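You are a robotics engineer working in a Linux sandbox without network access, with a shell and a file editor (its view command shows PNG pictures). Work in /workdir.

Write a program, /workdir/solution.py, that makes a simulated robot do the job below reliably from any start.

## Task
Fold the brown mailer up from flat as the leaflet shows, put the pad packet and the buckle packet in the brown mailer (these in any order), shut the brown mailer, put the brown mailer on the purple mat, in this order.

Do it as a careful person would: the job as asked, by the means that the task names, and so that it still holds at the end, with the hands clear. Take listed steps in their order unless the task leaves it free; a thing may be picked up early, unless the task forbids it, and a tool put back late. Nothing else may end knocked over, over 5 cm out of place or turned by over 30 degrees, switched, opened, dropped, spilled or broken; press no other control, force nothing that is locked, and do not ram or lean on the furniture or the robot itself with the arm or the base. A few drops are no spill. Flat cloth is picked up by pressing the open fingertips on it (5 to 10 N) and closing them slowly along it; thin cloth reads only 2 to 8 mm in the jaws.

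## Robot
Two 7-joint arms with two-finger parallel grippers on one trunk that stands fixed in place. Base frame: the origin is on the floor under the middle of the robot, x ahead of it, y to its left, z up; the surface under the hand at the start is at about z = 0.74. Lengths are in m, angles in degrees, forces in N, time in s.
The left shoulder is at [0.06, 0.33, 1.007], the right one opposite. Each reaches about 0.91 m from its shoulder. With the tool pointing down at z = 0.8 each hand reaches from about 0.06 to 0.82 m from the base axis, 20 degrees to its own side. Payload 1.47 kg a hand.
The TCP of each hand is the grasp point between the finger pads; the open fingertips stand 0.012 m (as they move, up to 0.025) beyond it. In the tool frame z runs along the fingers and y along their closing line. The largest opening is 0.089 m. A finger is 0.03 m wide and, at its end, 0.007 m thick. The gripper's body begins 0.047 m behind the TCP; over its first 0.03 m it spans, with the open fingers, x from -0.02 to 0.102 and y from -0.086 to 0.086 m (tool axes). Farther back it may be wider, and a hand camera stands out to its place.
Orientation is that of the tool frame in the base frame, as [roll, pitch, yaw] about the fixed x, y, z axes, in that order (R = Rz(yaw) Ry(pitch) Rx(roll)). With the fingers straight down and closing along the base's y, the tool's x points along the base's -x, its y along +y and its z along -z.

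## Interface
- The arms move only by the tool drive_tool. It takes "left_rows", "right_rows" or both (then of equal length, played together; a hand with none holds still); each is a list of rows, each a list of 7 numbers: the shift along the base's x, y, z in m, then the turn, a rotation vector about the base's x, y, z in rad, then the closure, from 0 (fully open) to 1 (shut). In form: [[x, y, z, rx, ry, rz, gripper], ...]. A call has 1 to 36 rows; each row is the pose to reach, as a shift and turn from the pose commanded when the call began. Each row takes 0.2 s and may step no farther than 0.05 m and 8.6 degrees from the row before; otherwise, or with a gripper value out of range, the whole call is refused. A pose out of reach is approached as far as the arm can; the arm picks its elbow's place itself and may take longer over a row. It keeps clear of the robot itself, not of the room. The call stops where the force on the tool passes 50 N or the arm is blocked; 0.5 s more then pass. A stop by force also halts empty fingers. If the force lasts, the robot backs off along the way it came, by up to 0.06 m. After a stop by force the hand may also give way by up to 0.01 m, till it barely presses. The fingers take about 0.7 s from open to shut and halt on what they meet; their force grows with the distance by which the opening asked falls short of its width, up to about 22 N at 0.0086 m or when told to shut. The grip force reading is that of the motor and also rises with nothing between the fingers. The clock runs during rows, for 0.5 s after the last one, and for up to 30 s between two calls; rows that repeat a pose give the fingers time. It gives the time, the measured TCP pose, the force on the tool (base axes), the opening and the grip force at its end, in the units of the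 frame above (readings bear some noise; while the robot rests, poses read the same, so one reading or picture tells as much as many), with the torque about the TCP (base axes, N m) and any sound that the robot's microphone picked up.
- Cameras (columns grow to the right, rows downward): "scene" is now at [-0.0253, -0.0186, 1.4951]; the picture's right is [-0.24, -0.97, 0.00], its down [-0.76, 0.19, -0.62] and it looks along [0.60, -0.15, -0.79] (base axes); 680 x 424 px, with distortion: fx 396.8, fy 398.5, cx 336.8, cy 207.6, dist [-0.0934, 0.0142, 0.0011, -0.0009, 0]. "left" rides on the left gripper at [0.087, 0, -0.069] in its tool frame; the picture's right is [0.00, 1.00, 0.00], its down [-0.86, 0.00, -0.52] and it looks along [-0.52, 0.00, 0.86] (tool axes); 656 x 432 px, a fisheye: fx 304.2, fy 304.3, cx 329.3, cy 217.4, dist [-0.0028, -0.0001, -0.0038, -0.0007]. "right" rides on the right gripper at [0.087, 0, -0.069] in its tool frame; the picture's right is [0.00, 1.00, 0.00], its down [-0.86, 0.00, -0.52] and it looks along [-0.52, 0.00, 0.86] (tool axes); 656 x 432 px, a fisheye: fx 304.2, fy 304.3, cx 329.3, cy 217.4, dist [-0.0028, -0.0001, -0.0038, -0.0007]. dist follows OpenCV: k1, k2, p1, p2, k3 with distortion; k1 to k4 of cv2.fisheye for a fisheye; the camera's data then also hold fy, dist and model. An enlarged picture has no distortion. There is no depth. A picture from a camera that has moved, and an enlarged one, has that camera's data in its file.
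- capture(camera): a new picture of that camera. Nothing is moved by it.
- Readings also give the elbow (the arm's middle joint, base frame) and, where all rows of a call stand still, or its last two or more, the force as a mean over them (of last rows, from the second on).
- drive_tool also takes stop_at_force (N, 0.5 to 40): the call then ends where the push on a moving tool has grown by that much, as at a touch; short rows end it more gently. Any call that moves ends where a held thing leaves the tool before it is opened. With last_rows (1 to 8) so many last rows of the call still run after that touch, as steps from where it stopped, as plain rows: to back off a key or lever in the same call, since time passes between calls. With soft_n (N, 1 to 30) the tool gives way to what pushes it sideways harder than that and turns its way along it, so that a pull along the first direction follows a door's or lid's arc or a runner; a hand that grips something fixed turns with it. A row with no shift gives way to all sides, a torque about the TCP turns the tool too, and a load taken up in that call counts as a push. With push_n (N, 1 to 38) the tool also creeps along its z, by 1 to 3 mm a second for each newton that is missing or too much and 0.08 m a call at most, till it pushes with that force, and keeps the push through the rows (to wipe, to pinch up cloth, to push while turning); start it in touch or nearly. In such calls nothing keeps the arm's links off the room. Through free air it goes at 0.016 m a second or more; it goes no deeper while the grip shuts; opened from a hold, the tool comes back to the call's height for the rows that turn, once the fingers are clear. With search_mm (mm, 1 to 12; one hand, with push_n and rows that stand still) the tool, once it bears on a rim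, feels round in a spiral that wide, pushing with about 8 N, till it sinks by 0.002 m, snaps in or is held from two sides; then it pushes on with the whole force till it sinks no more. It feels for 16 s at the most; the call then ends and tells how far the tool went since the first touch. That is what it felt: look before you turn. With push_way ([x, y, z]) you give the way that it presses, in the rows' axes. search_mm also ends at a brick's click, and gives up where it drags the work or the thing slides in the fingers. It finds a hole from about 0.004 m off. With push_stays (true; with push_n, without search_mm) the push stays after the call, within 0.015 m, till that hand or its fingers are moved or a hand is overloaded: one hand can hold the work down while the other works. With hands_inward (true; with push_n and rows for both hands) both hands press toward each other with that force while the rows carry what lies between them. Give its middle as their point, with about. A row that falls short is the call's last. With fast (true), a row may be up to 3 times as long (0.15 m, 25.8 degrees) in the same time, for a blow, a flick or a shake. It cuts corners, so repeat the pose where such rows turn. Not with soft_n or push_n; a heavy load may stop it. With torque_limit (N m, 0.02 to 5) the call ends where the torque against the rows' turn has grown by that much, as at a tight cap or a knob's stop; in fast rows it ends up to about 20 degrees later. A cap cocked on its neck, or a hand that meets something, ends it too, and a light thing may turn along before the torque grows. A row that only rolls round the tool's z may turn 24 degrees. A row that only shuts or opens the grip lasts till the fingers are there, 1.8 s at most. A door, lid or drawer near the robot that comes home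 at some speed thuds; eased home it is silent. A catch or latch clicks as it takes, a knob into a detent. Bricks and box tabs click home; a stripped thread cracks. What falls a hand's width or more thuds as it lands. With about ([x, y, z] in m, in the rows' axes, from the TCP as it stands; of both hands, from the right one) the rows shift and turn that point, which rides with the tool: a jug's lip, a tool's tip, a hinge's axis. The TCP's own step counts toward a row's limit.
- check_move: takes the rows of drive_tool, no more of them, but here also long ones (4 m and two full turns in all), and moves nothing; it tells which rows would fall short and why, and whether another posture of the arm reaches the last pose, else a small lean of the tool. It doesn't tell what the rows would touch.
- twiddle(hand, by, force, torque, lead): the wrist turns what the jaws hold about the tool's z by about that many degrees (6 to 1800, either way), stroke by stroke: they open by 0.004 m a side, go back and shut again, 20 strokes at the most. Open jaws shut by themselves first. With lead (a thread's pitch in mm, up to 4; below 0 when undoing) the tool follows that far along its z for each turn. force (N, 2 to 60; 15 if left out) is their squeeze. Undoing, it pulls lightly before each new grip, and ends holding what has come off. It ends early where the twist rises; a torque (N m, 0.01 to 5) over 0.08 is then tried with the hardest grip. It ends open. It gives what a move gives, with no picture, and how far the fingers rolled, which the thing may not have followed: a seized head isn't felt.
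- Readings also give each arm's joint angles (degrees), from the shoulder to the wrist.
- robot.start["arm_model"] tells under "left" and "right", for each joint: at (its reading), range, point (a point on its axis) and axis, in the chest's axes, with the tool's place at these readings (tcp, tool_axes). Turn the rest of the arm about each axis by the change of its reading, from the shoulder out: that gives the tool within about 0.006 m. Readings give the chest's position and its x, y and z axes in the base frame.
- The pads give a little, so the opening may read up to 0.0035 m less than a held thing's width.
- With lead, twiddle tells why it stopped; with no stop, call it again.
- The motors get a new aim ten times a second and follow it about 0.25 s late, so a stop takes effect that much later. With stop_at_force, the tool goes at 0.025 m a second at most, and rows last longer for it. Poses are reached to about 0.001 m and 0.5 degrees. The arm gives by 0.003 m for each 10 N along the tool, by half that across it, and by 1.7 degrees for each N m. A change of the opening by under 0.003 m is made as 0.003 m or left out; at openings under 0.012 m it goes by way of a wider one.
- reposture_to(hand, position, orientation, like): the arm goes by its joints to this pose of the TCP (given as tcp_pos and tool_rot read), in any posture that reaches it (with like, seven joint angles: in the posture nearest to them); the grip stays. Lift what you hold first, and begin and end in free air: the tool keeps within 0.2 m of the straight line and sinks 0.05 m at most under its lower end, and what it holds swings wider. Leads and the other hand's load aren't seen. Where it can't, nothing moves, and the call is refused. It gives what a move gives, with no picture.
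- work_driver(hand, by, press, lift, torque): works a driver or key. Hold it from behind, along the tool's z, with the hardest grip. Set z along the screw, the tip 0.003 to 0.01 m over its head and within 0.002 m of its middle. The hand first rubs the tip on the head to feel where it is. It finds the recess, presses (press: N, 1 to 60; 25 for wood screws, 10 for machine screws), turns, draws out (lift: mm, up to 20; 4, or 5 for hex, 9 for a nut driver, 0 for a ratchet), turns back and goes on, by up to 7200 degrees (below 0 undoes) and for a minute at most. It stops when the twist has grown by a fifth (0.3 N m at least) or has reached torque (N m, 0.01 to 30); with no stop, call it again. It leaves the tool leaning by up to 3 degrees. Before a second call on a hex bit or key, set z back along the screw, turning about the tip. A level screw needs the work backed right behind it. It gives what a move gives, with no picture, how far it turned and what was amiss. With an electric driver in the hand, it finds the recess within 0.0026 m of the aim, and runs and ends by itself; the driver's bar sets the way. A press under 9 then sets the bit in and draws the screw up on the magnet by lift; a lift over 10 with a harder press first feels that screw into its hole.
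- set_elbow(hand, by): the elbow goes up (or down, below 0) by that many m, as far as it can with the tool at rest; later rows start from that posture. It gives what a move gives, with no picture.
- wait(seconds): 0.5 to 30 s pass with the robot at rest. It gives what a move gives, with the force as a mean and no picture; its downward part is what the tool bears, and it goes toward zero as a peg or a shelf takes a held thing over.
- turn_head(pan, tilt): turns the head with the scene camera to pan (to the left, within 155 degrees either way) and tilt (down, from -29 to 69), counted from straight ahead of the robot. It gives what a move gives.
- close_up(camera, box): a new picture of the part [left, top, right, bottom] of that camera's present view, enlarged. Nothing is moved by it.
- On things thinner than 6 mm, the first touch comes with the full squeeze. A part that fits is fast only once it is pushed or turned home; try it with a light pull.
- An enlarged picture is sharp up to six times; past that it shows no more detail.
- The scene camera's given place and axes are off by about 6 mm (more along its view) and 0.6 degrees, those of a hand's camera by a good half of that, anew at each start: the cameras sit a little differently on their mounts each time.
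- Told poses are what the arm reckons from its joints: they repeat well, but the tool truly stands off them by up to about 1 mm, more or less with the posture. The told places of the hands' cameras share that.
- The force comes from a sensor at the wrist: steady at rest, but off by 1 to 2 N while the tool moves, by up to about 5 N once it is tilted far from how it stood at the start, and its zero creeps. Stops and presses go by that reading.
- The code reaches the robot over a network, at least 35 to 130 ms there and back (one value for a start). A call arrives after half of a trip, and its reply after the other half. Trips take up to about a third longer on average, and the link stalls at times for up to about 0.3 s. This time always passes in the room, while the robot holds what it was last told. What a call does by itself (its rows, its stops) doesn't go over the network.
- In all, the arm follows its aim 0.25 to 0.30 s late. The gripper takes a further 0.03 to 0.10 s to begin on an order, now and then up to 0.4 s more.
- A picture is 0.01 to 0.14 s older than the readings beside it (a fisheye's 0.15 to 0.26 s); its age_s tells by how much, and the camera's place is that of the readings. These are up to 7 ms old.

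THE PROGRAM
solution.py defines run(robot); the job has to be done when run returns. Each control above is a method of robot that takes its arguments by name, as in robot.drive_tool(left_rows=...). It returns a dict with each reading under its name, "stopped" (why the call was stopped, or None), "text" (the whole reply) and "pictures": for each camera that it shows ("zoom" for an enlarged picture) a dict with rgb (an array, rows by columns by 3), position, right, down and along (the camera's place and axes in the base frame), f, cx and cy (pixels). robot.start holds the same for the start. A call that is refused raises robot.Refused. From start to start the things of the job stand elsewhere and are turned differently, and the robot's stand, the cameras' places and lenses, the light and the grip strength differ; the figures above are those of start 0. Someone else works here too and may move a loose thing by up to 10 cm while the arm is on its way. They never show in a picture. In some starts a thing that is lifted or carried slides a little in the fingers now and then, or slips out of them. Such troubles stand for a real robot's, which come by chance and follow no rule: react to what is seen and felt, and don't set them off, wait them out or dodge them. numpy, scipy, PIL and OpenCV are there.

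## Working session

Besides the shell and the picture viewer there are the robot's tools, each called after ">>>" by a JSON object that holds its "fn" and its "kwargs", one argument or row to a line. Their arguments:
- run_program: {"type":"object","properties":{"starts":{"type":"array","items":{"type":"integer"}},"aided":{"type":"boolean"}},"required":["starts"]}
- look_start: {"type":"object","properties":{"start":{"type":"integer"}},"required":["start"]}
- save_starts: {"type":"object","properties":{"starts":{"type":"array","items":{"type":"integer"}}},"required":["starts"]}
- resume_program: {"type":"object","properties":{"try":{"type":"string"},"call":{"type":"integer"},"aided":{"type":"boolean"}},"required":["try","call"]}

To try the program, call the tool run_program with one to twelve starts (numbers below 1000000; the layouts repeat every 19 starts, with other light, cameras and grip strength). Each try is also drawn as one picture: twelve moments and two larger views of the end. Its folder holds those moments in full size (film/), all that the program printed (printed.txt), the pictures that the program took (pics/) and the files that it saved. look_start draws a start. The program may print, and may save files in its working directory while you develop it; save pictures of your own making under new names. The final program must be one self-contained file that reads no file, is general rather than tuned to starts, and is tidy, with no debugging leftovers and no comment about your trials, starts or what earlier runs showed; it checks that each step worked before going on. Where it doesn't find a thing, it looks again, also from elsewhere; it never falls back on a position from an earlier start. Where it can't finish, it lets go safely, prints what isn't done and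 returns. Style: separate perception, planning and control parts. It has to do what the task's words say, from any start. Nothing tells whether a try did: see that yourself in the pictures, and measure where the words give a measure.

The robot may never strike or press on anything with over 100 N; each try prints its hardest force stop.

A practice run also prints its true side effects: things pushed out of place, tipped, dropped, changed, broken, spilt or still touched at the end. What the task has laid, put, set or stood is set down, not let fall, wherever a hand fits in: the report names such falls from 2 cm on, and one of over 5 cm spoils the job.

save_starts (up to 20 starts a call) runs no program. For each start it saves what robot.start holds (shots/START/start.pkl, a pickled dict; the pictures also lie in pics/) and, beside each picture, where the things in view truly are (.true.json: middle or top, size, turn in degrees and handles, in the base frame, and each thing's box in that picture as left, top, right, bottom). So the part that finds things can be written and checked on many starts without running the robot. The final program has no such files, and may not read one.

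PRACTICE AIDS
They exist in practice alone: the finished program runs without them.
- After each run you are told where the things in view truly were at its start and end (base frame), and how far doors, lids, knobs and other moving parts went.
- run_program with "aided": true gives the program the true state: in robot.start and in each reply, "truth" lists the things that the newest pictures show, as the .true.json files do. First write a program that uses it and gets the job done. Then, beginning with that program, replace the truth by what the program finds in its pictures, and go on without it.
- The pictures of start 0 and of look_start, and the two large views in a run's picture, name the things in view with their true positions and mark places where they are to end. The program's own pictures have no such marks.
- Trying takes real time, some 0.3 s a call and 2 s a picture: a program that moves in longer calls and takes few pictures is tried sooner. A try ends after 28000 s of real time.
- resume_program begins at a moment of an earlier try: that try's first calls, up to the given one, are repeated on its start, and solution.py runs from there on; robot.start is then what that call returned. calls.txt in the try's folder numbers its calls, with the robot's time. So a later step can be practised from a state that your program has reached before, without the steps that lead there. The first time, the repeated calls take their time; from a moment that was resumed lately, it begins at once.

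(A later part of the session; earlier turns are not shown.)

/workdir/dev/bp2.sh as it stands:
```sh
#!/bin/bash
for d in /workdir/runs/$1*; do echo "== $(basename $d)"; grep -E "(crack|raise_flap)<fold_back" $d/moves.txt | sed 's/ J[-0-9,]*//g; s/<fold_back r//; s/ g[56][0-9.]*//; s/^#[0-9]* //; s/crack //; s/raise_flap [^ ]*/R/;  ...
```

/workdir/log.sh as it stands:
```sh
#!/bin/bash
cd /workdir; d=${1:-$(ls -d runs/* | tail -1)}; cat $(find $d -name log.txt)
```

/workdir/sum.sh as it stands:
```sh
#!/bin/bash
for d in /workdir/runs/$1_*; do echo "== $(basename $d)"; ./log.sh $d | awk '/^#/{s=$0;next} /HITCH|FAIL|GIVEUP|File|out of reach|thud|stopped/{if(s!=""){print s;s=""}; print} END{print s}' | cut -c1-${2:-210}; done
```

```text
truly, at the end (base frame, m): brown mailer middle [0.574, -0.35, 0.743], turned -90.0 degrees; pad packet middle [0.576, -0.324, 0.753], turned 1.0 degrees; brown mailer front wall middle [0.522, -0.35, 0.772], turned to 89.3 degrees (shut 90.0, open 0.0); brown mailer tuck flap middle [0.525, -0.35, 0.771], turned to 88.3 degrees (shut 90.0, open 0.0); brown mailer right wall top middle [0.574, -0.435, 0.8], turned to 92.4 degrees (shut 90.0, open 0.0); brown mailer right front ear middle [0.545, -0.435, 0.771], turned to 89.5 degrees (shut 90.0, open 0.0); brown mailer lid middle [0.574, -0.35, 0.798], turned to 91.2 degrees (shut 90.0, open 0.0); brown mailer right lid wing middle [0.575, -0.427, 0.778], turned to 88.9 degrees (shut 90.0, open 0.0); brown mailer right inner wall middle [0.574, -0.431, 0.773], turned to 86.8 degrees (shut 90.0, open 0.0); brown mailer right outer wall middle [0.574, -0.438, 0.772], turned to 89.5 degrees (shut 90.0, open 0.0); brown mailer left wall top middle [0.573, -0.264, 0.8], turned to 92.5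 degrees (shut 90.0, open 0.0); brown mailer left front ear middle [0.544, -0.265, 0.771], turned to 89.6 degrees (shut 90.0, open 0.0); brown mailer left lid wing middle [0.574, -0.272, 0.778], turned to 88.9 degrees (shut 90.0, open 0.0); brown mailer left inner wall middle [0.573, -0.268, 0.773], turned to 86.8 degrees (shut 90.0, open 0.0); brown mailer left outer wall middle [0.573, -0.261, 0.772], turned to 89.5 degrees (shut 90.0, open 0.0); brown mailer back wall middle [0.625, -0.349, 0.772], turned to 91.1 degrees (shut 90.0, open 0.0)
truly, parts that move: brown mailer left front ear turns from 90 (shut) to 0 (open) degrees: -0 at the start, -70.2 to 160.4 on the way, 89.6 at the end; brown mailer left inner wall turns from 90 (shut) to 0 (open) degrees: -0 at the start, -0 to 109 on the way, 86.8 at the end; brown mailer left wall top turns from 90 (shut) to 0 (open) degrees: -0 at the start, -0.6 to 94.4 on the way, 92.5 at the end; brown mailer left outer wall turns from 90 (shut) to 0 (open) degrees: -0 at the start, -1.1 to 90.5 on the way, 89.5 at the end; brown mailer right wall top turns from 90 (shut) to 0 (open) degrees: -0 at the start, -0 to 94.2 on the way, 92.4 at the end; brown mailer right outer wall turns from 90 (shut) to 0 (open) degrees: -0 at the start, -0 to 90.4 on the way, 89.5 at the end; brown mailer right inner wall turns from 90 (shut) to 0 (open) degrees: -0 at the start, -0 to 109.2 on the way, 86.8 at the end; brown mailer right front ear turns from 90 (shut) to 0 (open) degrees: -0 at the start, -70.2 to 158.7 on the way, 89.5 at the end

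start 107: the program ran to its end; ended at 815 s after 380 calls; force stops 0; side effects: none; picture: runs/074_start107/film.png
truly, at the start (base frame, m): brown mailer middle [0.617, 0.097, 0.741], turned -151.0 degrees; pad packet middle [0.526, 0.332, 0.748], turned 158.0 degrees; brown mailer inside top [0.619, 0.093, 0.743], turned -151.0 degrees; buckle packet middle [0.775, 0.319, 0.748], turned -137.0 degrees; purple mat top [0.62, -0.4, 0.742], turned -90.0 degrees; brown mailer right inner wall middle [0.46, 0.009, 0.741], turned to -0.0 degrees (shut 90.0, open 0.0); brown mailer right back ear middle [0.562, -0.024, 0.741], turned to 0.0 degrees (shut 90.0, open 0.0); brown mailer right wall top middle [0.487, 0.024, 0.741], turned to -0.0 degrees (shut 90.0, open 0.0); brown mailer right lid wing middle [0.61, -0.089, 0.741], turned to 0.0 degrees (shut 90.0, open 0.0); brown mailer front wall middle [0.578, 0.166, 0.741], turned to 0.0 degrees (shut 90.0, open 0.0); brown mailer right outer wall middle [0.515, 0.04, 0.741], turned to -0.0 degrees (shut 90.0, open 0.0); brown mailer right front ear middle [0.485, 0.113, 0.741], turned to -0.0 degrees (shut 90.0, open 0.0); brown mailer left front ear middle [0.672, 0.218, 0.741], turned to -0.0 degrees (shut 90.0, open 0.0); brown mailer back wall middle [0.656, 0.027, 0.741], turned to -0.0 degrees (shut 90.0, open 0.0); brown mailer lid middle [0.695, -0.041, 0.741], turned to -0.0 degrees (shut 90.0, open 0.0); brown mailer tuck flap middle [0.731, -0.106, 0.741], turned to -0.0 degrees (shut 90.0, open 0.0)
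truly, at the end (base frame, m): brown mailer middle [0.625, -0.399, 0.743], turned -89.0 degrees; pad packet middle [0.627, -0.374, 0.753], turned 1.0 degrees; brown mailer front wall middle [0.573, -0.4, 0.772], turned to 89.3 degrees (shut 90.0, open 0.0); brown mailer tuck flap middle [0.576, -0.4, 0.771], turned to 88.4 degrees (shut 90.0, open 0.0); brown mailer right front ear middle [0.597, -0.484, 0.771], turned to 89.7 degrees (shut 90.0, open 0.0); brown mailer lid middle [0.625, -0.399, 0.798], turned to 91.2 degrees (shut 90.0, open 0.0); brown mailer right wall top middle [0.626, -0.484, 0.8], turned to 92.9 degrees (shut 90.0, open 0.0); brown mailer left front ear middle [0.594, -0.314, 0.771], turned to 89.7 degrees (shut 90.0, open 0.0); brown mailer left wall top middle [0.624, -0.314, 0.8], turned to 92.9 degrees (shut 90.0, open 0.0); brown mailer right lid wing middle [0.627, -0.476, 0.778], turned to 88.9 degrees (shut 90.0, open 0.0); brown mailer right inner wall middle [0.626, -0.48, 0.772], turned to 86.4 degrees (shut 90.0, open 0.0); brown mailer right outer wall middle [0.626, -0.487, 0.772], turned to 89.5 degrees (shut 90.0, open 0.0); brown mailer left lid wing middle [0.625, -0.321, 0.778], turned to 88.9 degrees (shut 90.0, open 0.0); brown mailer left inner wall middle [0.624, -0.317, 0.772], turned to 86.4 degrees (shut 90.0, open 0.0); brown mailer left outer wall middle [0.623, -0.31, 0.772], turned to 89.5 degrees (shut 90.0, open 0.0); brown mailer back wall middle [0.676, -0.398, 0.772], turned to 91.1 degrees (shut 90.0, open 0.0)
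truly, parts that move: brown mailer right inner wall turns from 90 (shut) to 0 (open) degrees: -0 at the start, -0 to 110 on the way, 86.4 at the end; brown mailer right back ear turns from 90 (shut) to 0 (open) degrees: 0 at the start, -71 to 154.4 on the way, 89.5 at the end; brown mailer right wall top turns from 90 (shut) to 0 (open) degrees: -0 at the start, -0 to 94.6 on the way, 92.9 at the end; brown mailer right lid wing turns from 90 (shut) to 0 (open) degrees: 0 at the start, -9.4 to 152.5 on the way, 88.9 at the end; brown mailer front wall turns from 90 (shut) to 0 (open) degrees: 0 at the start, -0.1 to 155.2 on the way, 89.3 at the end; brown mailer right outer wall turns from 90 (shut) to 0 (open) degrees: -0 at the start, -0 to 90.5 on the way, 89.5 at the end; brown mailer right front ear turns from 90 (shut) to 0 (open) degrees: -0 at the start, -59.4 to 161.5 on the way, 89.7 at the end; brown mailer left front ear turns from 90 (shut) to 0 (open) degrees: -0 at the start, -59.4 to 163.1 on the way, 89.7 at the end

start 108: the program ran to its end; ended at 841 s after 412 calls; force stops 0; side effects: none; picture: runs/074_start108/film.png
truly, at the start (base frame, m): brown mailer middle [0.478, -0.043, 0.741], turned -170.0 degrees; pad packet middle [0.414, 0.206, 0.748], turned -100.0 degrees; brown mailer inside top [0.479, -0.047, 0.743], turned -170.0 degrees; buckle packet middle [0.575, 0.192, 0.748], turned -61.0 degrees; purple mat top [0.52, -0.45, 0.742], turned -90.0 degrees; brown mailer right back ear middle [0.386, -0.139, 0.741], turned to 0.0 degrees (shut 90.0, open 0.0); brown mailer right lid wing middle [0.409, -0.216, 0.741], turned to 0.0 degrees (shut 90.0, open 0.0); brown mailer back wall middle [0.492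, -0.122, 0.741], turned to -0.0 degrees (shut 90.0, open 0.0); brown mailer lid middle [0.505, -0.199, 0.741], turned to -0.0 degrees (shut 90.0, open 0.0); brown mailer left front ear middle [0.571, 0.053, 0.741], turned to -0.0 degrees (shut 90.0, open 0.0); brown mailer right outer wall middle [0.363, -0.063, 0.741], turned to -0.0 degrees (shut 90.0, open 0.0); brown mailer front wall middle [0.465, 0.036, 0.741], turned to 0.0 degrees (shut 90.0, open 0.0); brown mailer right wall top middle [0.332, -0.068, 0.741], turned to -0.0 degrees (shut 90.0, open 0.0); brown mailer tuck flap middle [0.518, -0.273, 0.741], turned to -0.0 degrees (shut 90.0, open 0.0); brown mailer right inner wall middle [0.301, -0.073, 0.741], turned to -0.0 degrees (shut 90.0, open 0.0); brown mailer left lid wing middle [0.602, -0.183, 0.741], turned to 0.0 degrees (shut 90.0, open 0.0)
truly, at the end (base frame, m): brown mailer middle [0.521, -0.449, 0.743], turned -89.0 degrees; pad packet middle [0.522, -0.423, 0.753], turned -179.0 degrees; brown mailer front wall middle [0.469, -0.45, 0.772], turned to 89.3 degrees (shut 90.0, open 0.0); brown mailer tuck flap middle [0.472, -0.45, 0.771], turned to 88.3 degrees (shut 90.0, open 0.0); brown mailer lid middle [0.521, -0.449, 0.798], turned to 91.2 degrees (shut 90.0, open 0.0); brown mailer left wall top middle [0.52, -0.364, 0.8], turned to 92.6 degrees (shut 90.0, open 0.0); brown mailer left front ear middle [0.49, -0.365, 0.771], turned to 89.5 degrees (shut 90.0, open 0.0); brown mailer right wall top middle [0.522, -0.534, 0.8], turned to 92.4 degrees (shut 90.0, open 0.0); brown mailer left lid wing middle [0.521, -0.372, 0.778], turned to 88.9 degrees (shut 90.0, open 0.0); brown mailer left inner wall middle [0.52, -0.368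, 0.773], turned to 86.6 degrees (shut 90.0, open 0.0); brown mailer left outer wall middle [0.52, -0.361, 0.772], turned to 89.5 degrees (shut 90.0, open 0.0); brown mailer right lid wing middle [0.523, -0.527, 0.778], turned to 88.9 degrees (shut 90.0, open 0.0); brown mailer right inner wall middle [0.522, -0.531, 0.773], turned to 86.8 degrees (shut 90.0, open 0.0); brown mailer right outer wall middle [0.522, -0.538, 0.772], turned to 89.5 degrees (shut 90.0, open 0.0); brown mailer back wall middle [0.572, -0.448, 0.772], turned to 91.1 degrees (shut 90.0, open 0.0); lamp box middle [0.41, 0.671, 0.761], turned -3.0 degrees
truly, parts that move: brown mailer right back ear turns from 90 (shut) to 0 (open) degrees: 0 at the start, -71.2 to 154.3 on the way, 89.4 at the end; brown mailer right lid wing turns from 90 (shut) to 0 (open) degrees: 0 at the start, -8.3 to 153 on the way, 88.9 at the end; brown mailer back wall turns from 90 (shut) to 0 (open) degrees: -0 at the start, -0 to 160.8 on the way, 91.1 at the end; brown mailer lid turns from 90 (shut) to 0 (open) degrees: -0 at the start, -12.9 to 91.3 on the way, 91.2 at the end; brown mailer left front ear turns from 90 (shut) to 0 (open) degrees: -0 at the start, -52.9 to 162.9 on the way, 89.5 at the end; brown mailer right outer wall turns from 90 (shut) to 0 (open) degrees: -0 at the start, -0 to 90.5 on the way, 89.5 at the end; brown mailer front wall turns from 90 (shut) to 0 (open) degrees: 0 at the start, 0 to 153.2 on the way, 89.3 at the end; brown mailer right wall top turns from 90 (shut) to 0 (open) degrees: -0 at the start, -0 to 94.2 on the way, 92.4 at the end

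start 109: the program ran to its end; ended at 823 s after 414 calls; force stops 0; side effects: none; picture: runs/074_start109/film.png
truly, at the start (base frame, m): brown mailer middle [0.576, -0.029, 0.742], turned -134.0 degrees; pad packet middle [0.738, 0.236, 0.748], turned 176.0 degrees; brown mailer inside top [0.579, -0.032, 0.744], turned -134.0 degrees; buckle packet middle [0.584, 0.221, 0.748], turned -37.0 degrees; purple mat top [0.57, -0.35, 0.742], turned -90.0 degrees; brown mailer right inner wall middle [0.451, -0.158, 0.743], turned to -0.0 degrees (shut 90.0, open 0.0); brown mailer right wall top middle [0.472, -0.135, 0.743], turned to -0.0 degrees (shut 90.0, open 0.0); brown mailer right outer wall middle [0.494, -0.113, 0.742], turned to -0.0 degrees (shut 90.0, open 0.0); brown mailer right back ear middle [0.557, -0.161, 0.743], turned to -0.0 degrees (shut 90.0, open 0.0); brown mailer right front ear middle [0.445, -0.051, 0.742], turned to -0.0 degrees (shut 90.0, open 0.0); lamp box middle [0.46, 0.771, 0.761], turned -3.0 degrees; brown mailer right lid wing middle [0.622, -0.21, 0.743], turned to 0.2 degrees (shut 90.0, open 0.0); brown mailer back wall middle [0.634, -0.085, 0.743], turned to 0.1 degrees (shut 90.0, open 0.0); brown mailer front wall middle [0.519, 0.027, 0.742], turned to 0.0 degrees (shut 90.0, open 0.0); pad box middle [0.46, 0.859, 0.756], turned -2.0 degrees; brown mailer lid middle [0.69, -0.14, 0.743], turned to 0.0 degrees (shut 90.0, open 0.0)
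truly, at the end (base frame, m): brown mailer middle [0.569, -0.35, 0.743], turned -90.0 degrees; pad packet middle [0.573, -0.324, 0.753], turned 1.0 degrees; brown mailer front wall middle [0.517, -0.35, 0.772], turned to 89.3 degrees (shut 90.0, open 0.0); brown mailer right wall top middle [0.569, -0.435, 0.8], turned to 92.6 degrees (shut 90.0, open 0.0); brown mailer tuck flap middle [0.52, -0.35, 0.771], turned to 88.3 degrees (shut 90.0, open 0.0); brown mailer right front ear middle [0.54, -0.435, 0.771], turned to 89.4 degrees (shut 90.0, open 0.0); brown mailer lid middle [0.569, -0.35, 0.798], turned to 91.2 degrees (shut 90.0, open 0.0); brown mailer right lid wing middle [0.57, -0.427, 0.778], turned to 88.9 degrees (shut 90.0, open 0.0); brown mailer right inner wall middle [0.569, -0.431, 0.773], turned to 86.7 degrees (shut 90.0, open 0.0); brown mailer right outer wall middle [0.569, -0.439, 0.772], turned to 89.5 degrees (shut 90.0, open 0.0); brown mailer left wall top middle [0.568, -0.265, 0.8], turned to 92.6 degrees (shut 90.0, open 0.0); brown mailer left front ear middle [0.539, -0.265, 0.771], turned to 89.6 degrees (shut 90.0, open 0.0); brown mailer left lid wing middle [0.569, -0.273, 0.778], turned to 88.9 degrees (shut 90.0, open 0.0); brown mailer left inner wall middle [0.568, -0.269, 0.773], turned to 86.7 degrees (shut 90.0, open 0.0); brown mailer left outer wall middle [0.568, -0.262, 0.772], turned to 89.5 degrees (shut 90.0, open 0.0); brown mailer back wall middle [0.62, -0.35, 0.772], turned to 91.1 degrees (shut 90.0, open 0.0)
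truly, parts that move: brown mailer right inner wall turns from 90 (shut) to 0 (open) degrees: -0 at the start, -0 to 109.7 on the way, 86.7 at the end; brown mailer right wall top turns from 90 (shut) to 0 (open) degrees: -0 at the start, -0 to 94.7 on the way, 92.6 at the end; brown mailer right outer wall turns from 90 (shut) to 0 (open) degrees: -0 at the start, -0 to 90.7 on the way, 89.5 at the end; brown mailer right back ear turns from 90 (shut) to 0 (open) degrees: -0 at the start, -70 to 154.8 on the way, 89.5 at the end; brown mailer right front ear turns from 90 (shut) to 0 (open) degrees: -0 at the start, -49.2 to 159.9 on the way, 89.4 at the end; brown mailer right lid wing turns from 90 (shut) to 0 (open) degrees: 0.2 at the start, -9.2 to 152.7 on the way, 88.9 at the end; brown mailer back wall turns from 90 (shut) to 0 (open) degrees: 0.1 at the start, -0 to 160.5 on the way, 91.1 at the end; brown mailer front wall turns from 90 (shut) to 0 (open) degrees: 0 at the start, -0.1 to 152.2 on the way, 89.3 at the end

start 110: the program ran to its end; ended at 921 s after 432 calls; force stops 0; side effects: none; picture: runs/074_start110/film.png
truly, at the start (base frame, m): brown mailer middle [0.533, -0.028, 0.741], turned -179.0 degrees; pad packet middle [0.62, 0.221, 0.748], turned -102.0 degrees; brown mailer inside top [0.533, -0.032, 0.743], turned -179.0 degrees; buckle packet middle [0.448, 0.176, 0.748], turned -33.0 degrees; purple mat top [0.52, -0.4, 0.742], turned -90.0 degrees; lamp box middle [0.41, 0.721, 0.761], turned -3.0 degrees; header sign middle [0.59, 0.745, 0.785], turned 0.0 degrees; pad box middle [0.41, 0.809, 0.756], turned -2.0 degrees; brown mailer right lid wing middle [0.439, -0.189, 0.741], turned to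 0.0 degrees (shut 90.0, open 0.0); brown mailer right back ear middle [0.427, -0.109, 0.741], turned to 0.0 degrees (shut 90.0, open 0.0); brown mailer lid middle [0.537, -0.186, 0.741], turned to -0.0 degrees (shut 90.0, open 0.0); brown mailer back wall middle [0.535, -0.108, 0.741], turned to -0.0 degrees (shut 90.0, open 0.0); brown mailer right outer wall middle [0.416, -0.031, 0.741], turned to -0.0 degrees (shut 90.0, open 0.0); brown mailer right wall top middle [0.384, -0.032, 0.741], turned to -0.0 degrees (shut 90.0, open 0.0); brown mailer tuck flap middle [0.539, -0.261, 0.741], turned to -0.0 degrees (shut 90.0, open 0.0); brown mailer right inner wall middle [0.353, -0.033, 0.741], turned to -0.0 degrees (shut 90.0, open 0.0)
truly, at the end (base frame, m): brown mailer middle [0.522, -0.4, 0.743], turned -90.0 degrees; pad packet middle [0.524, -0.374, 0.753], turned 180.0 degrees; brown mailer front wall middle [0.47, -0.4, 0.772], turned to 89.3 degrees (shut 90.0, open 0.0); brown mailer tuck flap middle [0.473, -0.4, 0.771], turned to 88.4 degrees (shut 90.0, open 0.0); brown mailer lid middle [0.523, -0.4, 0.798], turned to 91.2 degrees (shut 90.0, open 0.0); brown mailer right wall top middle [0.522, -0.485, 0.8], turned to 92.4 degrees (shut 90.0, open 0.0); brown mailer right front ear middle [0.493, -0.485, 0.771], turned to 89.6 degrees (shut 90.0, open 0.0); brown mailer right lid wing middle [0.523, -0.477, 0.778], turned to 88.9 degrees (shut 90.0, open 0.0); brown mailer left wall top middle [0.522, -0.315, 0.8], turned to 92.7 degrees (shut 90.0, open 0.0); brown mailer right inner wall middle [0.522, -0.481, 0.773], turned to 86.9 degrees (shut 90.0, open 0.0); brown mailer right outer wall middle [0.522, -0.488, 0.772], turned to 89.5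 degrees (shut 90.0, open 0.0); brown mailer left front ear middle [0.493, -0.315, 0.771], turned to 89.7 degrees (shut 90.0, open 0.0); brown mailer left lid wing middle [0.523, -0.322, 0.778], turned to 88.9 degrees (shut 90.0, open 0.0); brown mailer left inner wall middle [0.522, -0.318, 0.772], turned to 86.5 degrees (shut 90.0, open 0.0); brown mailer left outer wall middle [0.522, -0.311, 0.772], turned to 89.5 degrees (shut 90.0, open 0.0); brown mailer back wall middle [0.573, -0.4, 0.772], turned to 91.1 degrees (shut 90.0, open 0.0)
truly, parts that move: brown mailer right lid wing turns from 90 (shut) to 0 (open) degrees: 0 at the start, -10.1 to 152.4 on the way, 88.9 at the end; brown mailer right back ear turns from 90 (shut) to 0 (open) degrees: 0 at the start, -72.6 to 155 on the way, 89.5 at the end; brown mailer lid turns from 90 (shut) to 0 (open) degrees: -0 at the start, -15.5 to 91.3 on the way, 91.2 at the end; brown mailer back wall turns from 90 (shut) to 0 (open) degrees: -0 at the start, -0 to 161.1 on the way, 91.1 at the end; brown mailer right outer wall turns from 90 (shut) to 0 (open) degrees: -0 at the start, -0 to 90.4 on the way, 89.5 at the end; brown mailer right wall top turns from 90 (shut) to 0 (open) degrees: -0 at the start, -0 to 94.4 on the way, 92.4 at the end; brown mailer tuck flap turns from 90 (shut) to 0 (open) degrees: -0 at the start, -0 to 126.2 on the way, 88.4 at the end; brown mailer right inner wall turns from 90 (shut) to 0 (open) degrees: -0 at the start, -0 to 109.7 on the way, 86.9 at the end

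start 111: the program ran to its end; ended at 835 s after 399 calls; force stops 0; side effects: none; picture: runs/074_start111/film.png
truly, at the start (base frame, m): brown mailer middle [0.539, 0.054, 0.741], turned -46.0 degrees; pad packet middle [0.469, 0.433, 0.748], turned -47.0 degrees; brown mailer inside top [0.542, 0.057, 0.743], turned -46.0 degrees; buckle packet middle [0.477, 0.309, 0.748], turned -40.0 degrees; purple mat top [0.57, -0.3, 0.742], turned -90.0 degrees; brown mailer front wall middle [0.481, -0.001, 0.741], turned to 0.0 degrees (shut 90.0, open 0.0); brown mailer right front ear middle [0.557, -0.078, 0.741], turned to -0.0 degrees (shut 90.0, open 0.0); brown mailer right outer wall middle [0.62, -0.03, 0.741], turned to -0.0 degrees (shut 90.0, open 0.0); brown mailer right wall top middle [0.642, -0.053, 0.741], turned to -0.0 degrees (shut 90.0, open 0.0); brown mailer left front ear middle [0.408, 0.077, 0.741], turned to -0.0 degrees (shut 90.0, open 0.0); brown mailer right inner wall middle [0.664, -0.076, 0.741], turned to -0.0 degrees (shut 90.0, open 0.0); brown mailer left lid wing middle [0.586, 0.234, 0.741], turned to 0.0 degrees (shut 90.0, open 0.0); brown mailer left back ear middle [0.521, 0.186, 0.741], turned to 0.0 degrees (shut 90.0, open 0.0); brown mailer left inner wall middle [0.414, 0.183, 0.741], turned to -0.0 degrees (shut 90.0, open 0.0); brown mailer left outer wall middle [0.458, 0.138, 0.741], turned to -0.0 degrees (shut 90.0, open 0.0); brown mailer right back ear middle [0.67, 0.031, 0.741], turned to 0.0 degrees (shut 90.0, open 0.0)
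truly, at the end (base frame, m): brown mailer middle [0.573, -0.3, 0.743], turned -89.0 degrees; pad packet middle [0.575, -0.274, 0.753], turned 180.0 degrees; brown mailer right wall top middle [0.574, -0.385, 0.8], turned to 92.4 degrees (shut 90.0, open 0.0); brown mailer right front ear middle [0.544, -0.385, 0.771], turned to 89.6 degrees (shut 90.0, open 0.0); brown mailer front wall middle [0.521, -0.3, 0.772], turned to 89.3 degrees (shut 90.0, open 0.0); brown mailer tuck flap middle [0.524, -0.3, 0.771], turned to 88.3 degrees (shut 90.0, open 0.0); brown mailer right lid wing middle [0.575, -0.377, 0.778], turned to 88.9 degrees (shut 90.0, open 0.0); brown mailer right outer wall middle [0.574, -0.388, 0.772], turned to 89.5 degrees (shut 90.0, open 0.0); brown mailer right inner wall middle [0.574, -0.381, 0.773], turned to 86.9 degrees (shut 90.0, open 0.0); brown mailer lid middle [0.573, -0.3, 0.798], turned to 91.2 degrees (shut 90.0, open 0.0); brown mailer left wall top middle [0.572, -0.215, 0.8], turned to 92.3 degrees (shut 90.0, open 0.0); brown mailer left front ear middle [0.542, -0.215, 0.771], turned to 89.8 degrees (shut 90.0, open 0.0); brown mailer left lid wing middle [0.573, -0.222, 0.778], turned to 88.9 degrees (shut 90.0, open 0.0); brown mailer back wall middle [0.624, -0.299, 0.772], turned to 91.1 degrees (shut 90.0, open 0.0); brown mailer left inner wall middle [0.572, -0.218, 0.773], turned to 87.0 degrees (shut 90.0, open 0.0); brown mailer left outer wall middle [0.572, -0.211, 0.772], turned to 89.5 degrees (shut 90.0, open 0.0)
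truly, parts that move: brown mailer front wall turns from 90 (shut) to 0 (open) degrees: 0 at the start, 0 to 156.5 on the way, 89.3 at the end; brown mailer right front ear turns from 90 (shut) to 0 (open) degrees: -0 at the start, -63.6 to 160.9 on the way, 89.6 at the end; brown mailer right outer wall turns from 90 (shut) to 0 (open) degrees: -0 at the start, -0 to 90.6 on the way, 89.5 at the end; brown mailer right wall top turns from 90 (shut) to 0 (open) degrees: -0 at the start, -0 to 94.3 on the way, 92.4 at the end; brown mailer left front ear turns from 90 (shut) to 0 (open) degrees: -0 at the start, -63.6 to 163.3 on the way, 89.8 at the end; brown mailer right inner wall turns from 90 (shut) to 0 (open) degrees: -0 at the start, -0 to 109.5 on the way, 86.9 at the end; brown mailer left lid wing turns from 90 (shut) to 0 (open) degrees: 0 at the start, 0 to 152.2 on the way, 88.9 at the end; brown mailer left back ear turns from 90 (shut) to 0 (open) degrees: 0 at the start, -71.6 to 157.7 on the way, 89.5 at the end

start 113: the program ran to its end; ended at 914 s after 426 calls; force stops 0; side effects: none; picture: runs/074_start113/film.png
truly, at the start (base frame, m): brown mailer middle [0.606, -0.087, 0.741], turned 136.0 degrees; pad packet middle [0.736, 0.1, 0.748], turned 164.0 degrees; brown mailer inside top [0.603, -0.09, 0.743], turned 136.0 degrees; buckle packet middle [0.585, 0.179, 0.748], turned -152.0 degrees; purple mat top [0.57, -0.45, 0.742], turned -90.0 degrees; lamp box middle [0.46, 0.671, 0.761], turned -3.0 degrees; brown mailer tuck flap middle [0.445, -0.255, 0.741], turned to -0.0 degrees (shut 90.0, open 0.0); brown mailer right lid wing middle [0.425, -0.134, 0.741], turned to 0.0 degrees (shut 90.0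, open 0.0); brown mailer lid middle [0.496, -0.201, 0.741], turned to -0.0 degrees (shut 90.0, open 0.0); header sign middle [0.64, 0.695, 0.785], turned 0.0 degrees; pad box middle [0.46, 0.759, 0.756], turned -2.0 degrees; brown mailer right back ear middle [0.474, -0.069, 0.741], turned to 0.0 degrees (shut 90.0, open 0.0); brown mailer back wall middle [0.55, -0.145, 0.741], turned to -0.0 degrees (shut 90.0, open 0.0); brown mailer left lid wing middle [0.567, -0.269, 0.741], turned to 0.0 degrees (shut 90.0, open 0.0); brown mailer left back ear middle [0.629, -0.218, 0.741], turned to 0.0 degrees (shut 90.0, open 0.0); brown mailer right outer wall middle [0.521, -0.006, 0.741], turned to -0.0 degrees (shut 90.0, open 0.0)
truly, at the end (base frame, m): brown mailer middle [0.574, -0.451, 0.743], turned -89.0 degrees; pad packet middle [0.578, -0.426, 0.753], turned 0.0 degrees; brown mailer front wall middle [0.522, -0.451, 0.772], turned to 89.3 degrees (shut 90.0, open 0.0); brown mailer tuck flap middle [0.525, -0.451, 0.771], turned to 88.4 degrees (shut 90.0, open 0.0); brown mailer lid middle [0.574, -0.451, 0.798], turned to 91.2 degrees (shut 90.0, open 0.0); brown mailer left wall top middle [0.573, -0.365, 0.8], turned to 92.2 degrees (shut 90.0, open 0.0); brown mailer left front ear middle [0.544, -0.366, 0.771], turned to 89.9 degrees (shut 90.0, open 0.0); brown mailer right wall top middle [0.575, -0.536, 0.8], turned to 92.4 degrees (shut 90.0, open 0.0); brown mailer right front ear middle [0.545, -0.536, 0.771], turned to 89.5 degrees (shut 90.0, open 0.0); brown mailer left lid wing middle [0.574, -0.373, 0.778], turned to 88.9 degrees (shut 90.0, open 0.0); brown mailer left inner wall middle [0.573, -0.369, 0.773], turned to 87.1 degrees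 (shut 90.0, open 0.0); brown mailer left outer wall middle [0.573, -0.362, 0.772], turned to 89.5 degrees (shut 90.0, open 0.0); brown mailer right lid wing middle [0.576, -0.528, 0.778], turned to 88.9 degrees (shut 90.0, open 0.0); brown mailer right inner wall middle [0.575, -0.532, 0.773], turned to 86.9 degrees (shut 90.0, open 0.0); brown mailer right outer wall middle [0.575, -0.539, 0.772], turned to 89.5 degrees (shut 90.0, open 0.0); brown mailer left back ear middle [0.602, -0.366, 0.77], turned to 90.1 degrees (shut 90.0, open 0.0)
truly, parts that move: brown mailer tuck flap turns from 90 (shut) to 0 (open) degrees: -0 at the start, -0 to 125.7 on the way, 88.4 at the end; brown mailer right lid wing turns from 90 (shut) to 0 (open) degrees: 0 at the start, -9.9 to 153.4 on the way, 88.9 at the end; brown mailer lid turns from 90 (shut) to 0 (open) degrees: -0 at the start, -14.1 to 91.3 on the way, 91.2 at the end; brown mailer right back ear turns from 90 (shut) to 0 (open) degrees: 0 at the start, -70.1 to 154.1 on the way, 89.4 at the end; brown mailer back wall turns from 90 (shut) to 0 (open) degrees: -0 at the start, -0 to 160.4 on the way, 91.1 at the end; brown mailer left lid wing turns from 90 (shut) to 0 (open) degrees: 0 at the start, 0 to 154.6 on the way, 88.9 at the end; brown mailer left back ear turns from 90 (shut) to 0 (open) degrees: 0 at the start, -70.1 to 161.9 on the way, 90.1 at the end; brown mailer right outer wall turns from 90 (shut) to 0 (open) degrees: -0 at the start, -0 to 90.4 on the way, 89.5 at the end
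```

```bash
cd /workdir && ./sum.sh 074 170; cp -r src src_074
```

```text
== 074_start103
#75 t=147 real=412 fold the front wall up
  #91 HITCH the pad lost the flap's edge
#130 t=265 real=664 fold the back wall up
  #147 ['crack', 'fold_back'] ['stopped in row 2 (right hand): the held thing left the tool; the commanded pose is now the measured one']
#432 t=876 real=1896 END
== 074_start105
#262 t=542 real=1338 put the buckle packet in
  #276 HITCH the buckle packet has to be taken in another way
#397 t=808 real=1839 END
== 074_start106
#301 t=617 real=1404 put the pad packet in
  #312 ['pack'] ['stopped in row 8 (left hand): the held thing left the tool; the commanded pose is now the measured one']
  #312 HITCH the load slipped from the fingers
#415 t=833 real=1815 END
== 074_start107
#380 t=814 real=1962 END
== 074_start108
#22 t=37 real=139 lay the blank out
  #41 HITCH the buckle packet is not where it was
#412 t=840 real=1988 END
== 074_start109
#298 t=599 real=1432 put the pad packet in
  #310 HITCH the pad packet has to be taken in another way
#414 t=823 real=1863 END
== 074_start110
#76 t=164 real=432 fold the front wall up
  #91 HITCH the pad lost the flap's edge
#432 t=920 real=1926 END
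== 074_start111
#357 t=753 real=1854 shut the lid
  #367 ['lower_lid', 'shut'] ['stopped in row 25 (left hand): the held thing left the tool; the commanded pose is now the measured one']
#399 t=834 real=1994 END
== 074_start113
#426 t=914 real=1947 END
== 074_start88
#280 t=597 real=1448 put the pad packet in
  #286 HITCH the pad packet is not where it was
#348 t=733 real=1729 shut the lid
  #357 ['lower_lid', 'shut'] ['left hand out of reach, approached as far as the arm can: row 7 (row 7: the arm is stretched; short by 0.011 m and 0.0 degrees)']
#389 t=814 real=1864 END
== 074_start91
#22 t=35 real=126 lay the blank out
  #28 HITCH the pad packet is not where it was
#428 t=868 real=2063 END
== 074_start93
#61 t=112 real=358 fold the front wall up
  #77 HITCH the pad lost the flap's edge
#302 t=611 real=1455 put the buckle packet in
  #315 ['pack'] ['stopped in row 5 (left hand): the held thing left the tool; the commanded pose is now the measured one']
  #315 HITCH the load slipped from the fingers
#437 t=872 real=1949 END
```

View /workdir/runs/074_start113/film.png

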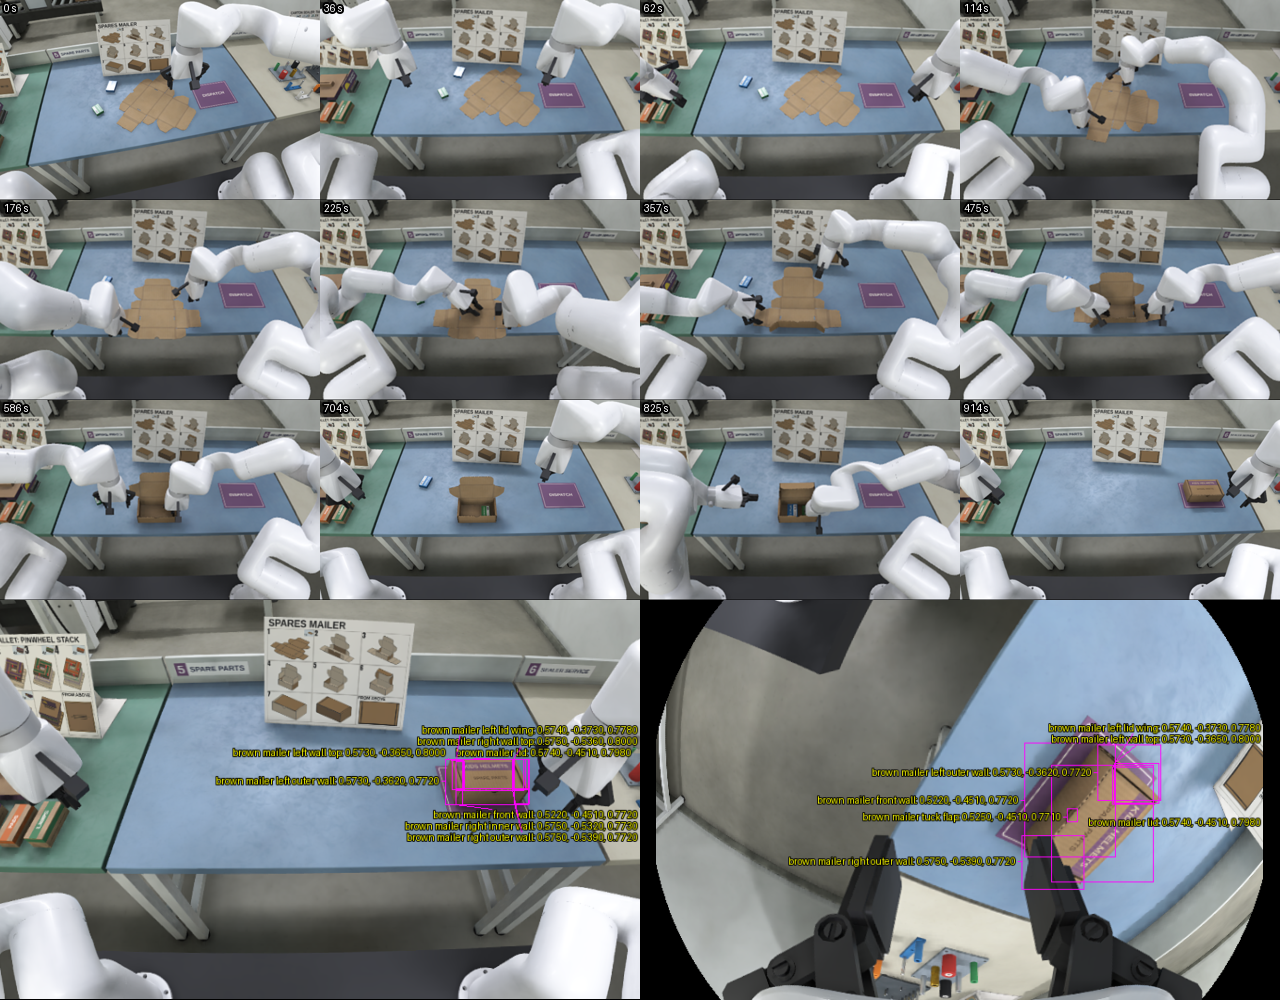

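```bash
cd /workdir && for r in 103 110 93 91 108 105; do echo "== $r $(tail -1 runs/074_start$r/states.txt | grep -o "'work': [^]]*")"; grep "crack<fold_front" runs/074_start$r/moves.txt | sed 's/ J[-0-9,]*//g; s/crack<fold_front r//' | awk 'NR>1' | head -13 | cut -c1-90; done
```

```text
== 103 'work': [0.0, 400.0, 0.0
#85  27.7,-76.4,4.2 g63.1 F0.5,-12.4,8.1 | 
#86  28.3,-74.4,4.3 g61.9 F0.4,-7.6,8.4 |  box -1.4,393.4,1.1
#87  28.3,-74.0,11.5 g61.2 F-2.3,-6.1,-1.8 | fron=7
#88  29.7,-71.1,17.9 g61.9 F-0.5,-9.3,-1.6 | fron=14
#89  29.7,-68.4,25.0 g61.9 F0.2,-10.1,-0.7 | fron=22
#90  29.3,-56.9,32.9 g60.5 F0.3,0.3,-0.1 | fron=6 box -1.4,397.2,1.8
#108  28.6,-83.2,11.2 g60.0 F0.1,0.4,0.1 | 
#109  27.3,-76.4,3.5 g63.1 F1.9,-13.7,11.0 | 
#110  27.0,-75.6,4.0 g61.9 F1.4,-7.6,9.6 | 
#111  27.4,-74.2,11.6 g60.7 F-1.5,-5.3,-0.6 | fron=15
#112  28.3,-71.1,17.9 g61.7 F-0.5,-7.8,-0.5 | fron=22 box -0.6,399.6,2.9
#113  28.4,-67.6,25.4 g61.7 F-0.4,-8.4,-0.3 | fron=30
#114  28.5,-63.1,31.7 g61.9 F0.5,-9.9,2.2 | fron=38
== 110 'work': [0.0, 456.0, 0.0
#87  27.9,-76.4,4.1 g62.8 F2.5,-11.0,10.3 | 
#88  27.8,-75.1,4.2 g62.4 F1.6,-9.5,8.6 |  box -0.4,444.4,-1.1
#89  27.8,-74.6,10.1 g61.6 F-0.8,-8.2,-0.9 | fron=6
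#90  29.4,-66.4,19.8 g60.1 F0.2,0.0,0.0 | fron=-0 box 0.2,446.2,-0.6
#109  29.1,-83.3,11.3 g60.5 F0.0,-0.1,0.1 | 
#110  27.9,-76.2,4.0 g62.8 F-0.5,-11.5,7.1 | 
#111  28.1,-74.4,4.2 g62.4 F0.8,-8.8,7.5 |  box 1.0,447.8,0.0
#112  28.4,-74.3,9.9 g61.6 F-1.8,-7.9,-1.1 | fron=6
#113  28.9,-72.5,17.0 g62.0 F-0.2,-8.9,-2.0 | fron=14
#114  29.2,-69.2,23.7 g62.0 F-0.1,-10.4,-0.8 | fron=21 box 1.4,449.4,0.5
#115  29.0,-64.7,31.7 g62.8 F1.4,-12.0,1.6 | fron=30
#116  29.3,-83.5,12.8 g60.5 F0.1,-0.3,-0.1 | fron=12
== 93 'work': [0.0, 432.0, 0.0
#72  27.9,-76.6,3.6 g62.7 F1.2,-10.9,8.0 | 
#73  27.9,-75.0,3.7 g62.3 F1.4,-9.4,9.2 |  box -1.0,421.4,-1.1
#74  28.4,-74.4,9.7 g61.6 F-1.8,-7.8,-1.1 | fron=7
#75  29.3,-72.1,17.2 g61.6 F-0.5,-8.8,-1.5 | fron=13
#76  29.6,-61.5,26.0 g60.0 F0.1,-0.5,0.0 | fron=4 box -0.6,423.6,-0.5
#93  28.5,-83.8,11.5 g60.0 F-0.1,-0.2,0.1 | 
#94  28.0,-76.9,3.6 g62.7 F1.0,-12.5,8.8 | 
#95  28.0,-75.1,4.0 g62.3 F1.2,-8.9,9.4 |  box -0.2,425.4,0.0
#96  28.4,-74.4,10.5 g61.2 F-2.8,-6.5,-0.9 | fron=12
#97  28.8,-72.0,17.5 g61.6 F-0.7,-8.5,-1.5 | fron=19
#98  29.5,-68.4,23.9 g61.9 F0.0,-9.9,-0.2 | fron=26
#99  29.6,-63.6,30.9 g62.3 F1.1,-11.5,2.6 | fron=34 box 0.0,427.6,0.6
#100  29.2,-83.2,12.3 g60.0 F-0.2,0.2,0.1 | fron=14
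== 91 'work': [0.0, 458.0, 0.0
#106  27.7,-75.9,4.3 g63.5 F1.2,-11.1,10.9 | 
#107  28.0,-74.3,4.3 g62.8 F0.7,-9.0,8.8 |  box -1.0,446.2,-1.8
#108  28.2,-74.3,10.7 g61.5 F-1.4,-7.0,-0.6 | fron=7
#109  29.1,-72.0,16.5 g62.0 F-0.7,-8.8,-1.7 | fron=13
#110  29.3,-69.1,23.9 g62.8 F0.0,-10.5,-0.6 | fron=20 box -0.4,447.8,-1.1
#111  29.4,-64.3,31.4 g63.3 F1.1,-12.5,2.3 | fron=29
#112  29.0,-83.1,12.4 g60.0 F0.0,0.4,0.1 | fron=12
== 108 'work': [0.0, 460.0, 0.0
#95  28.5,-75.5,3.7 g62.3 F1.7,-9.6,7.0 | 
#96  28.5,-74.1,3.8 g62.3 F2.2,-9.3,7.5 | 
#97  28.6,-73.7,9.8 g61.7 F-1.1,-7.8,-1.7 | fron=7 box -2.4,462.8,0.6
#98  29.3,-71.9,16.4 g61.7 F0.1,-8.2,-2.7 | fron=14
#99  29.4,-68.2,24.2 g62.0 F0.1,-9.7,-1.2 | fron=22 box -2.0,464.4,1.1
#100  29.7,-64.7,29.8 g62.3 F1.0,-11.8,1.0 | fron=28
#101  29.8,-84.0,12.5 g60.1 F0.1,0.1,-0.5 | fron=11
== 105 'work': [0.0, 426.0, 0.0
#61  28.8,-75.2,2.0 g62.7 F1.3,-9.6,4.5 | 
#62  28.7,-73.5,1.0 g62.3 F-0.1,-7.8,1.1 |  box 0.4,433.8,-0.6
#63  28.9,-73.0,10.2 g61.9 F-0.1,-7.1,-1.3 | fron=9
#64  29.5,-70.6,16.5 g62.3 F0.1,-9.0,-1.9 | fron=16
#65  29.6,-67.1,23.4 g62.3 F0.4,-9.9,-0.5 | fron=23 box 0.6,435.6,0.0
#66  29.3,-62.8,30.2 g62.7 F0.9,-10.8,1.6 | fron=31
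#67  28.9,-83.3,12.5 g60.4 F0.1,-0.1,0.3 | fron=12
```

```bash
cd /workdir && cat src/a_geometry.py && sed -n 1,112p src/c_planning.py
```

```text
"""Fold a roll-end mailer, pack two packets in it, shut it and put it on the purple mat.

The file has five parts: geometry, perception, planning, control and the job.
Lengths are in mm, angles in degrees, forces in N. The bench frame has x to the robot's right,
y ahead and z up from the table. The mailer's frame has its origin under the middle of its
floor and y toward its lid. A side is -1 for left and +1 for right.
"""
import re
from collections import namedtuple
from contextlib import suppress

import cv2
import numpy as np
from scipy import ndimage
from scipy.optimize import least_squares
from scipy.spatial.distance import cdist
from scipy.spatial.transform import Rotation

# ================================================================================================
# Geometry
# ================================================================================================

X, Y, Z = np.eye(3)
LEFT, RIGHT = -1, 1
HAND = {LEFT: "left", RIGHT: "right"}
BENCH_AXES = np.array([[0.0, 1, 0], [-1, 0, 0], [0, 0, 1]])
BENCH_ORIGIN = np.array([0, 0, 0.74])


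def cosd(angle):
    return np.cos(np.radians(angle))


def sind(angle):
    return np.sin(np.radians(angle))


def wrap(angle, period=360):
    return (angle + period / 2) % period - period / 2


def azimuth(vector):
    return np.degrees(np.arctan2(vector[1], vector[0]))


def heading(angle):
    return np.array([cosd(angle), sind(angle), 0])


def unit(vector):
    return vector / np.linalg.norm(vector, axis=-1, keepdims=True)


def turn(axis, angle):
    """Rotation matrix about a unit axis."""
    return cv2.Rodrigues(np.radians(angle) * np.asarray(axis, float))[0]


def turn_between(start, end):
    """Rotation vector, in radians, from one orientation to another."""
    return Rotation.from_matrix(end @ start.T).as_rotvec()


def to_bench(point):
    return BENCH_AXES.T @ (np.asarray(point) - BENCH_ORIGIN) * 1000


def to_base(point):
    return BENCH_ORIGIN + BENCH_AXES @ point / 1000


class Place(namedtuple("Place", "x y yaw")):
    """Where a thing stands on the bench, and the frame that goes with it."""

    @property
    def origin(self):
        return np.array([self.x, self.y, 0])

    @property
    def axes(self):
        return turn(Z, self.yaw)

    def outward(self, points):
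        """Own coordinates to bench coordinates."""
        return np.asarray(points) @ self.axes.T + self.origin

    def inward(self, points):
        """Bench coordinates to own coordinates."""
        return (np.asarray(points) - self.origin) @ self.axes

    def near(self, other, distance, angle):
        return (np.linalg.norm(self.origin - other.origin) < distance
                and abs(wrap(self.yaw - other.yaw)) < angle)


BENCH, USUAL_PLACE = Place(0, 0, 0), Place(0, 460, 0)

HALF_CARD = 1.5
Panel = namedtuple("Panel", "parent hinge outward outline")


def die_cut():
    """The panels of the flat blank. Each hangs on its parent by a crease through `hinge`.

    The floor hinges on the table: a lid that is only partly up outweighs it and tips it.
    """
    def both_halves(half):
        return half + [(-x, y) for x, y in reversed(half)]

    panels = {
        "floor": Panel(None, (0, 51.5), -Y, both_halves([(88.2, -51.5), (88.2, 51.5)])),
        "front": Panel("floor", (0, -51.5), -Y, both_halves(
            [(4, -98.5), (9, -102), (11, -108.5), (85, -108.5), (85, -51.5)])),
        "back": Panel("floor", (0, 51.5), Y, both_halves([(85, 51.5), (85, 108.3)])),
        "lid": Panel("back", (0, 108.3), Y, both_halves([(77, 108.3), (77, 208.1)])),
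        "tuck": Panel("lid", (0, 208.1), Y, both_halves(
            [(72.5, 208.1), (72.5, 240), (70, 250), (62.5, 257.5), (52.5, 260)])),
    }
    right_half = {
        "front ear": ("front", [(84.9, -55), (132, -55), (132, -92), (108, -106.3),
                                (84.9, -106.5)]),
        "back ear": ("back", [(84.9, 55), (132, 55), (132, 92), (108, 106.3), (84.9, 106.5)]),
        "wall": ("floor", [(88.2, -53), (145.3, -53), (145.3, 53), (88.2, 53)]),
        "crest": ("{} wall", [(145.3, -49.5), (152, -49.5), (152, 49.5), (145.3, 49.5)]),
        "liner": ("{} crest", [(152, -49.3), (207.5, -46), (207.5, 46), (152, 49.3)]),
        "wing": ("lid", [(77, 111.5), (87, 113), (96, 118), (106, 127), (116, 140), (125, 154),
                         (125, 186), (77, 203)]),
    }
    for side, word in HAND.items():
        for name, (parent, outline) in right_half.items():
            outline = [(side * x, y) for x, y in outline]
            panels[f"{word} {name}"] = Panel(parent.format(word), outline[0], side * X, outline)
    return panels


PANELS = die_cut()
BLANK_CENTRE, BLANK_RADIUS = np.array([0, 42.5, 0]), 226
MAT_SIZE, MAT_HEIGHT = (220, 170), 2
PACKET_SIZE = {"pad": (75, 48, 17), "buckle": (60, 40, 16)}


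class Mailer(namedtuple("Mailer", "place folds")):
    """The mailer's place and the angles of its creases, by panel name."""

    def folded(self, folds):
        return Mailer(self.place, {**self.folds, **folds})

    def transforms(self):
        """For each panel, the rotation and shift that take the flat blank to the bench."""
        frames = {}
        for name, panel in PANELS.items():
            fold = turn((panel.outward[1], -panel.outward[0], 0), self.folds.get(name, 0))
            hinge = np.array([*panel.hinge, HALF_CARD])
            axes, shift = frames.get(panel.parent) or (self.place.axes, self.place.origin)
            frames[name] = axes @ fold, axes @ (hinge - fold @ hinge) + shift
        return tuple(np.array(part) for part in zip(*frames.values()))


# ================================================================================================
# Planning
# ================================================================================================

FULL_GAP = 88.9
SHOULDER = {side: np.array([330.0 * side, 60, 267]) for side in HAND}
MIRROR = np.diag([-1.0, 1, 1])


class Pose(namedtuple("Pose", "tip axes gap")):
    """A hand: the point between its fingertips, its tool axes and the opening of its jaws."""

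    def __new__(cls, tip, axes, gap=0):
        return super().__new__(cls, np.array(tip, float), axes, float(gap))

    def but(self, x=None, y=None, z=None, gap=None):
        tip = [old if new is None else new for old, new in zip(self.tip, (x, y, z))]
        return Pose(tip, self.axes, self.gap if gap is None else gap)

    def moved(self, x=0, y=0, z=0):
        return Pose(self.tip + (x, y, z), self.axes, self.gap)

    def backed(self, distance):
        """Drawn back along the fingers."""
        return self.moved(*-distance * self.axes[:, 2])

    def toward(self, other, share):
        rotation = Rotation.from_rotvec(share * turn_between(self.axes, other.axes)).as_matrix()
        return Pose(self.tip + share * (other.tip - self.tip), rotation @ self.axes,
                    self.gap + share * (other.gap - self.gap))

    def angle_to(self, other):
        return np.degrees(np.linalg.norm(turn_between(self.axes, other.axes)))

    def on(self, side):
        """This pose of the right hand, as it is for the hand of the given side."""
        if side == RIGHT:
            return self
        return Pose(MIRROR @ self.tip, MIRROR @ self.axes * (1, -1, 1), self.gap)

    def out_of(self, place):
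        return Pose(place.outward(self.tip), place.axes @ self.axes, self.gap)

    def into(self, place):
        return Pose(place.inward(self.tip), place.axes.T @ self.axes, self.gap)


def on_side(side, path):
    return [pose.on(side) for pose in path]


def aim(camera, toward=0, lean=0):
    """Tool axes with the fingers down, the camera at one azimuth and a lean toward another."""
    return turn(heading(toward + 90), lean) @ turn(Z, camera) @ np.diag([1.0, -1, -1])


def bearing(side, point):
    return azimuth(point - SHOULDER[side])


def reach_to(side, points):
    return np.linalg.norm((points - SHOULDER[side])[..., :2], axis=-1)


def elbow_out(side, pose):
    """Joint angles like those of an upright hand at this bench pose, with the elbow outward."""
    roll = side * wrap(bearing(side, pose.tip) - azimuth(pose.axes[:, 0]))
    return -50, 25, 80, 125, -25, 55, min(roll + 20, 160)


TUCK_POSTURE = (-112, -18, 110, 121, 80, 83, 53)
WING_POSTURE = (-120, -35, 115, 125, 90, 95, -138)
LEANING_POSTURE = (-35, 25, 62, 143, -55, 30, -100)
WIDE_POSTURE = (-84, 68, 98, 144, -66, 50, -102)  # keeps a holding wrist from lining up straight
ASIDE = Pose((255, -20, 260), aim(-120))
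OUT_OF_VIEW = Pose((430, 350, 250), aim(-150))
CALIBRATION_POSES = (Pose((140, 0, 120), aim(-115)), Pose((140, 125, 120), aim(65)))


def finger_reach(axes, way, gap=0):
    """How far the fingertips stand out from the point between them, along a way."""
    x, y, z = axes.T @ way
    return 12 * abs(x) + (6 + gap / 2) * abs(y) + 3 * np.hypot(x, z) - 3 * z


def pad_at(point, axes, gap, facing):
    """The pose in which the pad that faces the given way has its lower edge at a point."""
    closing = axes[:, 1] * np.sign(axes[:, 1] @ facing)
    return Pose(np.asarray(point) + closing * gap / 2, axes, gap)


def pads_at(first, second, camera):
    """The pose in which the lower edges of the two pads are at two points."""
    apart = np.subtract(second, first)
    y = unit(apart)
    x = unit(heading(camera) - y * (heading(camera) @ y))
    y = y * -np.sign(np.cross(x, y)[2])
    return Pose(first + apart / 2, np.stack([x, y, np.cross(x, y)], 1), np.linalg.norm(apart))


class Flap(namedtuple("Flap", "hinge flat folding")):
    """A panel that runs from `hinge` along `flat` when unfolded and turns toward `folding`."""

    def along(self, angle):
        return self.flat * cosd(angle) + self.folding * sind(angle)

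    def point(self, radius, angle, behind=HALF_CARD):
        return self.hinge + radius * self.along(angle) - behind * self.along(angle + 90)

    def pushed(self, axes, radius, angle):
        """Shut fingers against the panel's outer face."""
        behind = HALF_CARD + finger_reach(axes, self.along(angle + 90))
```

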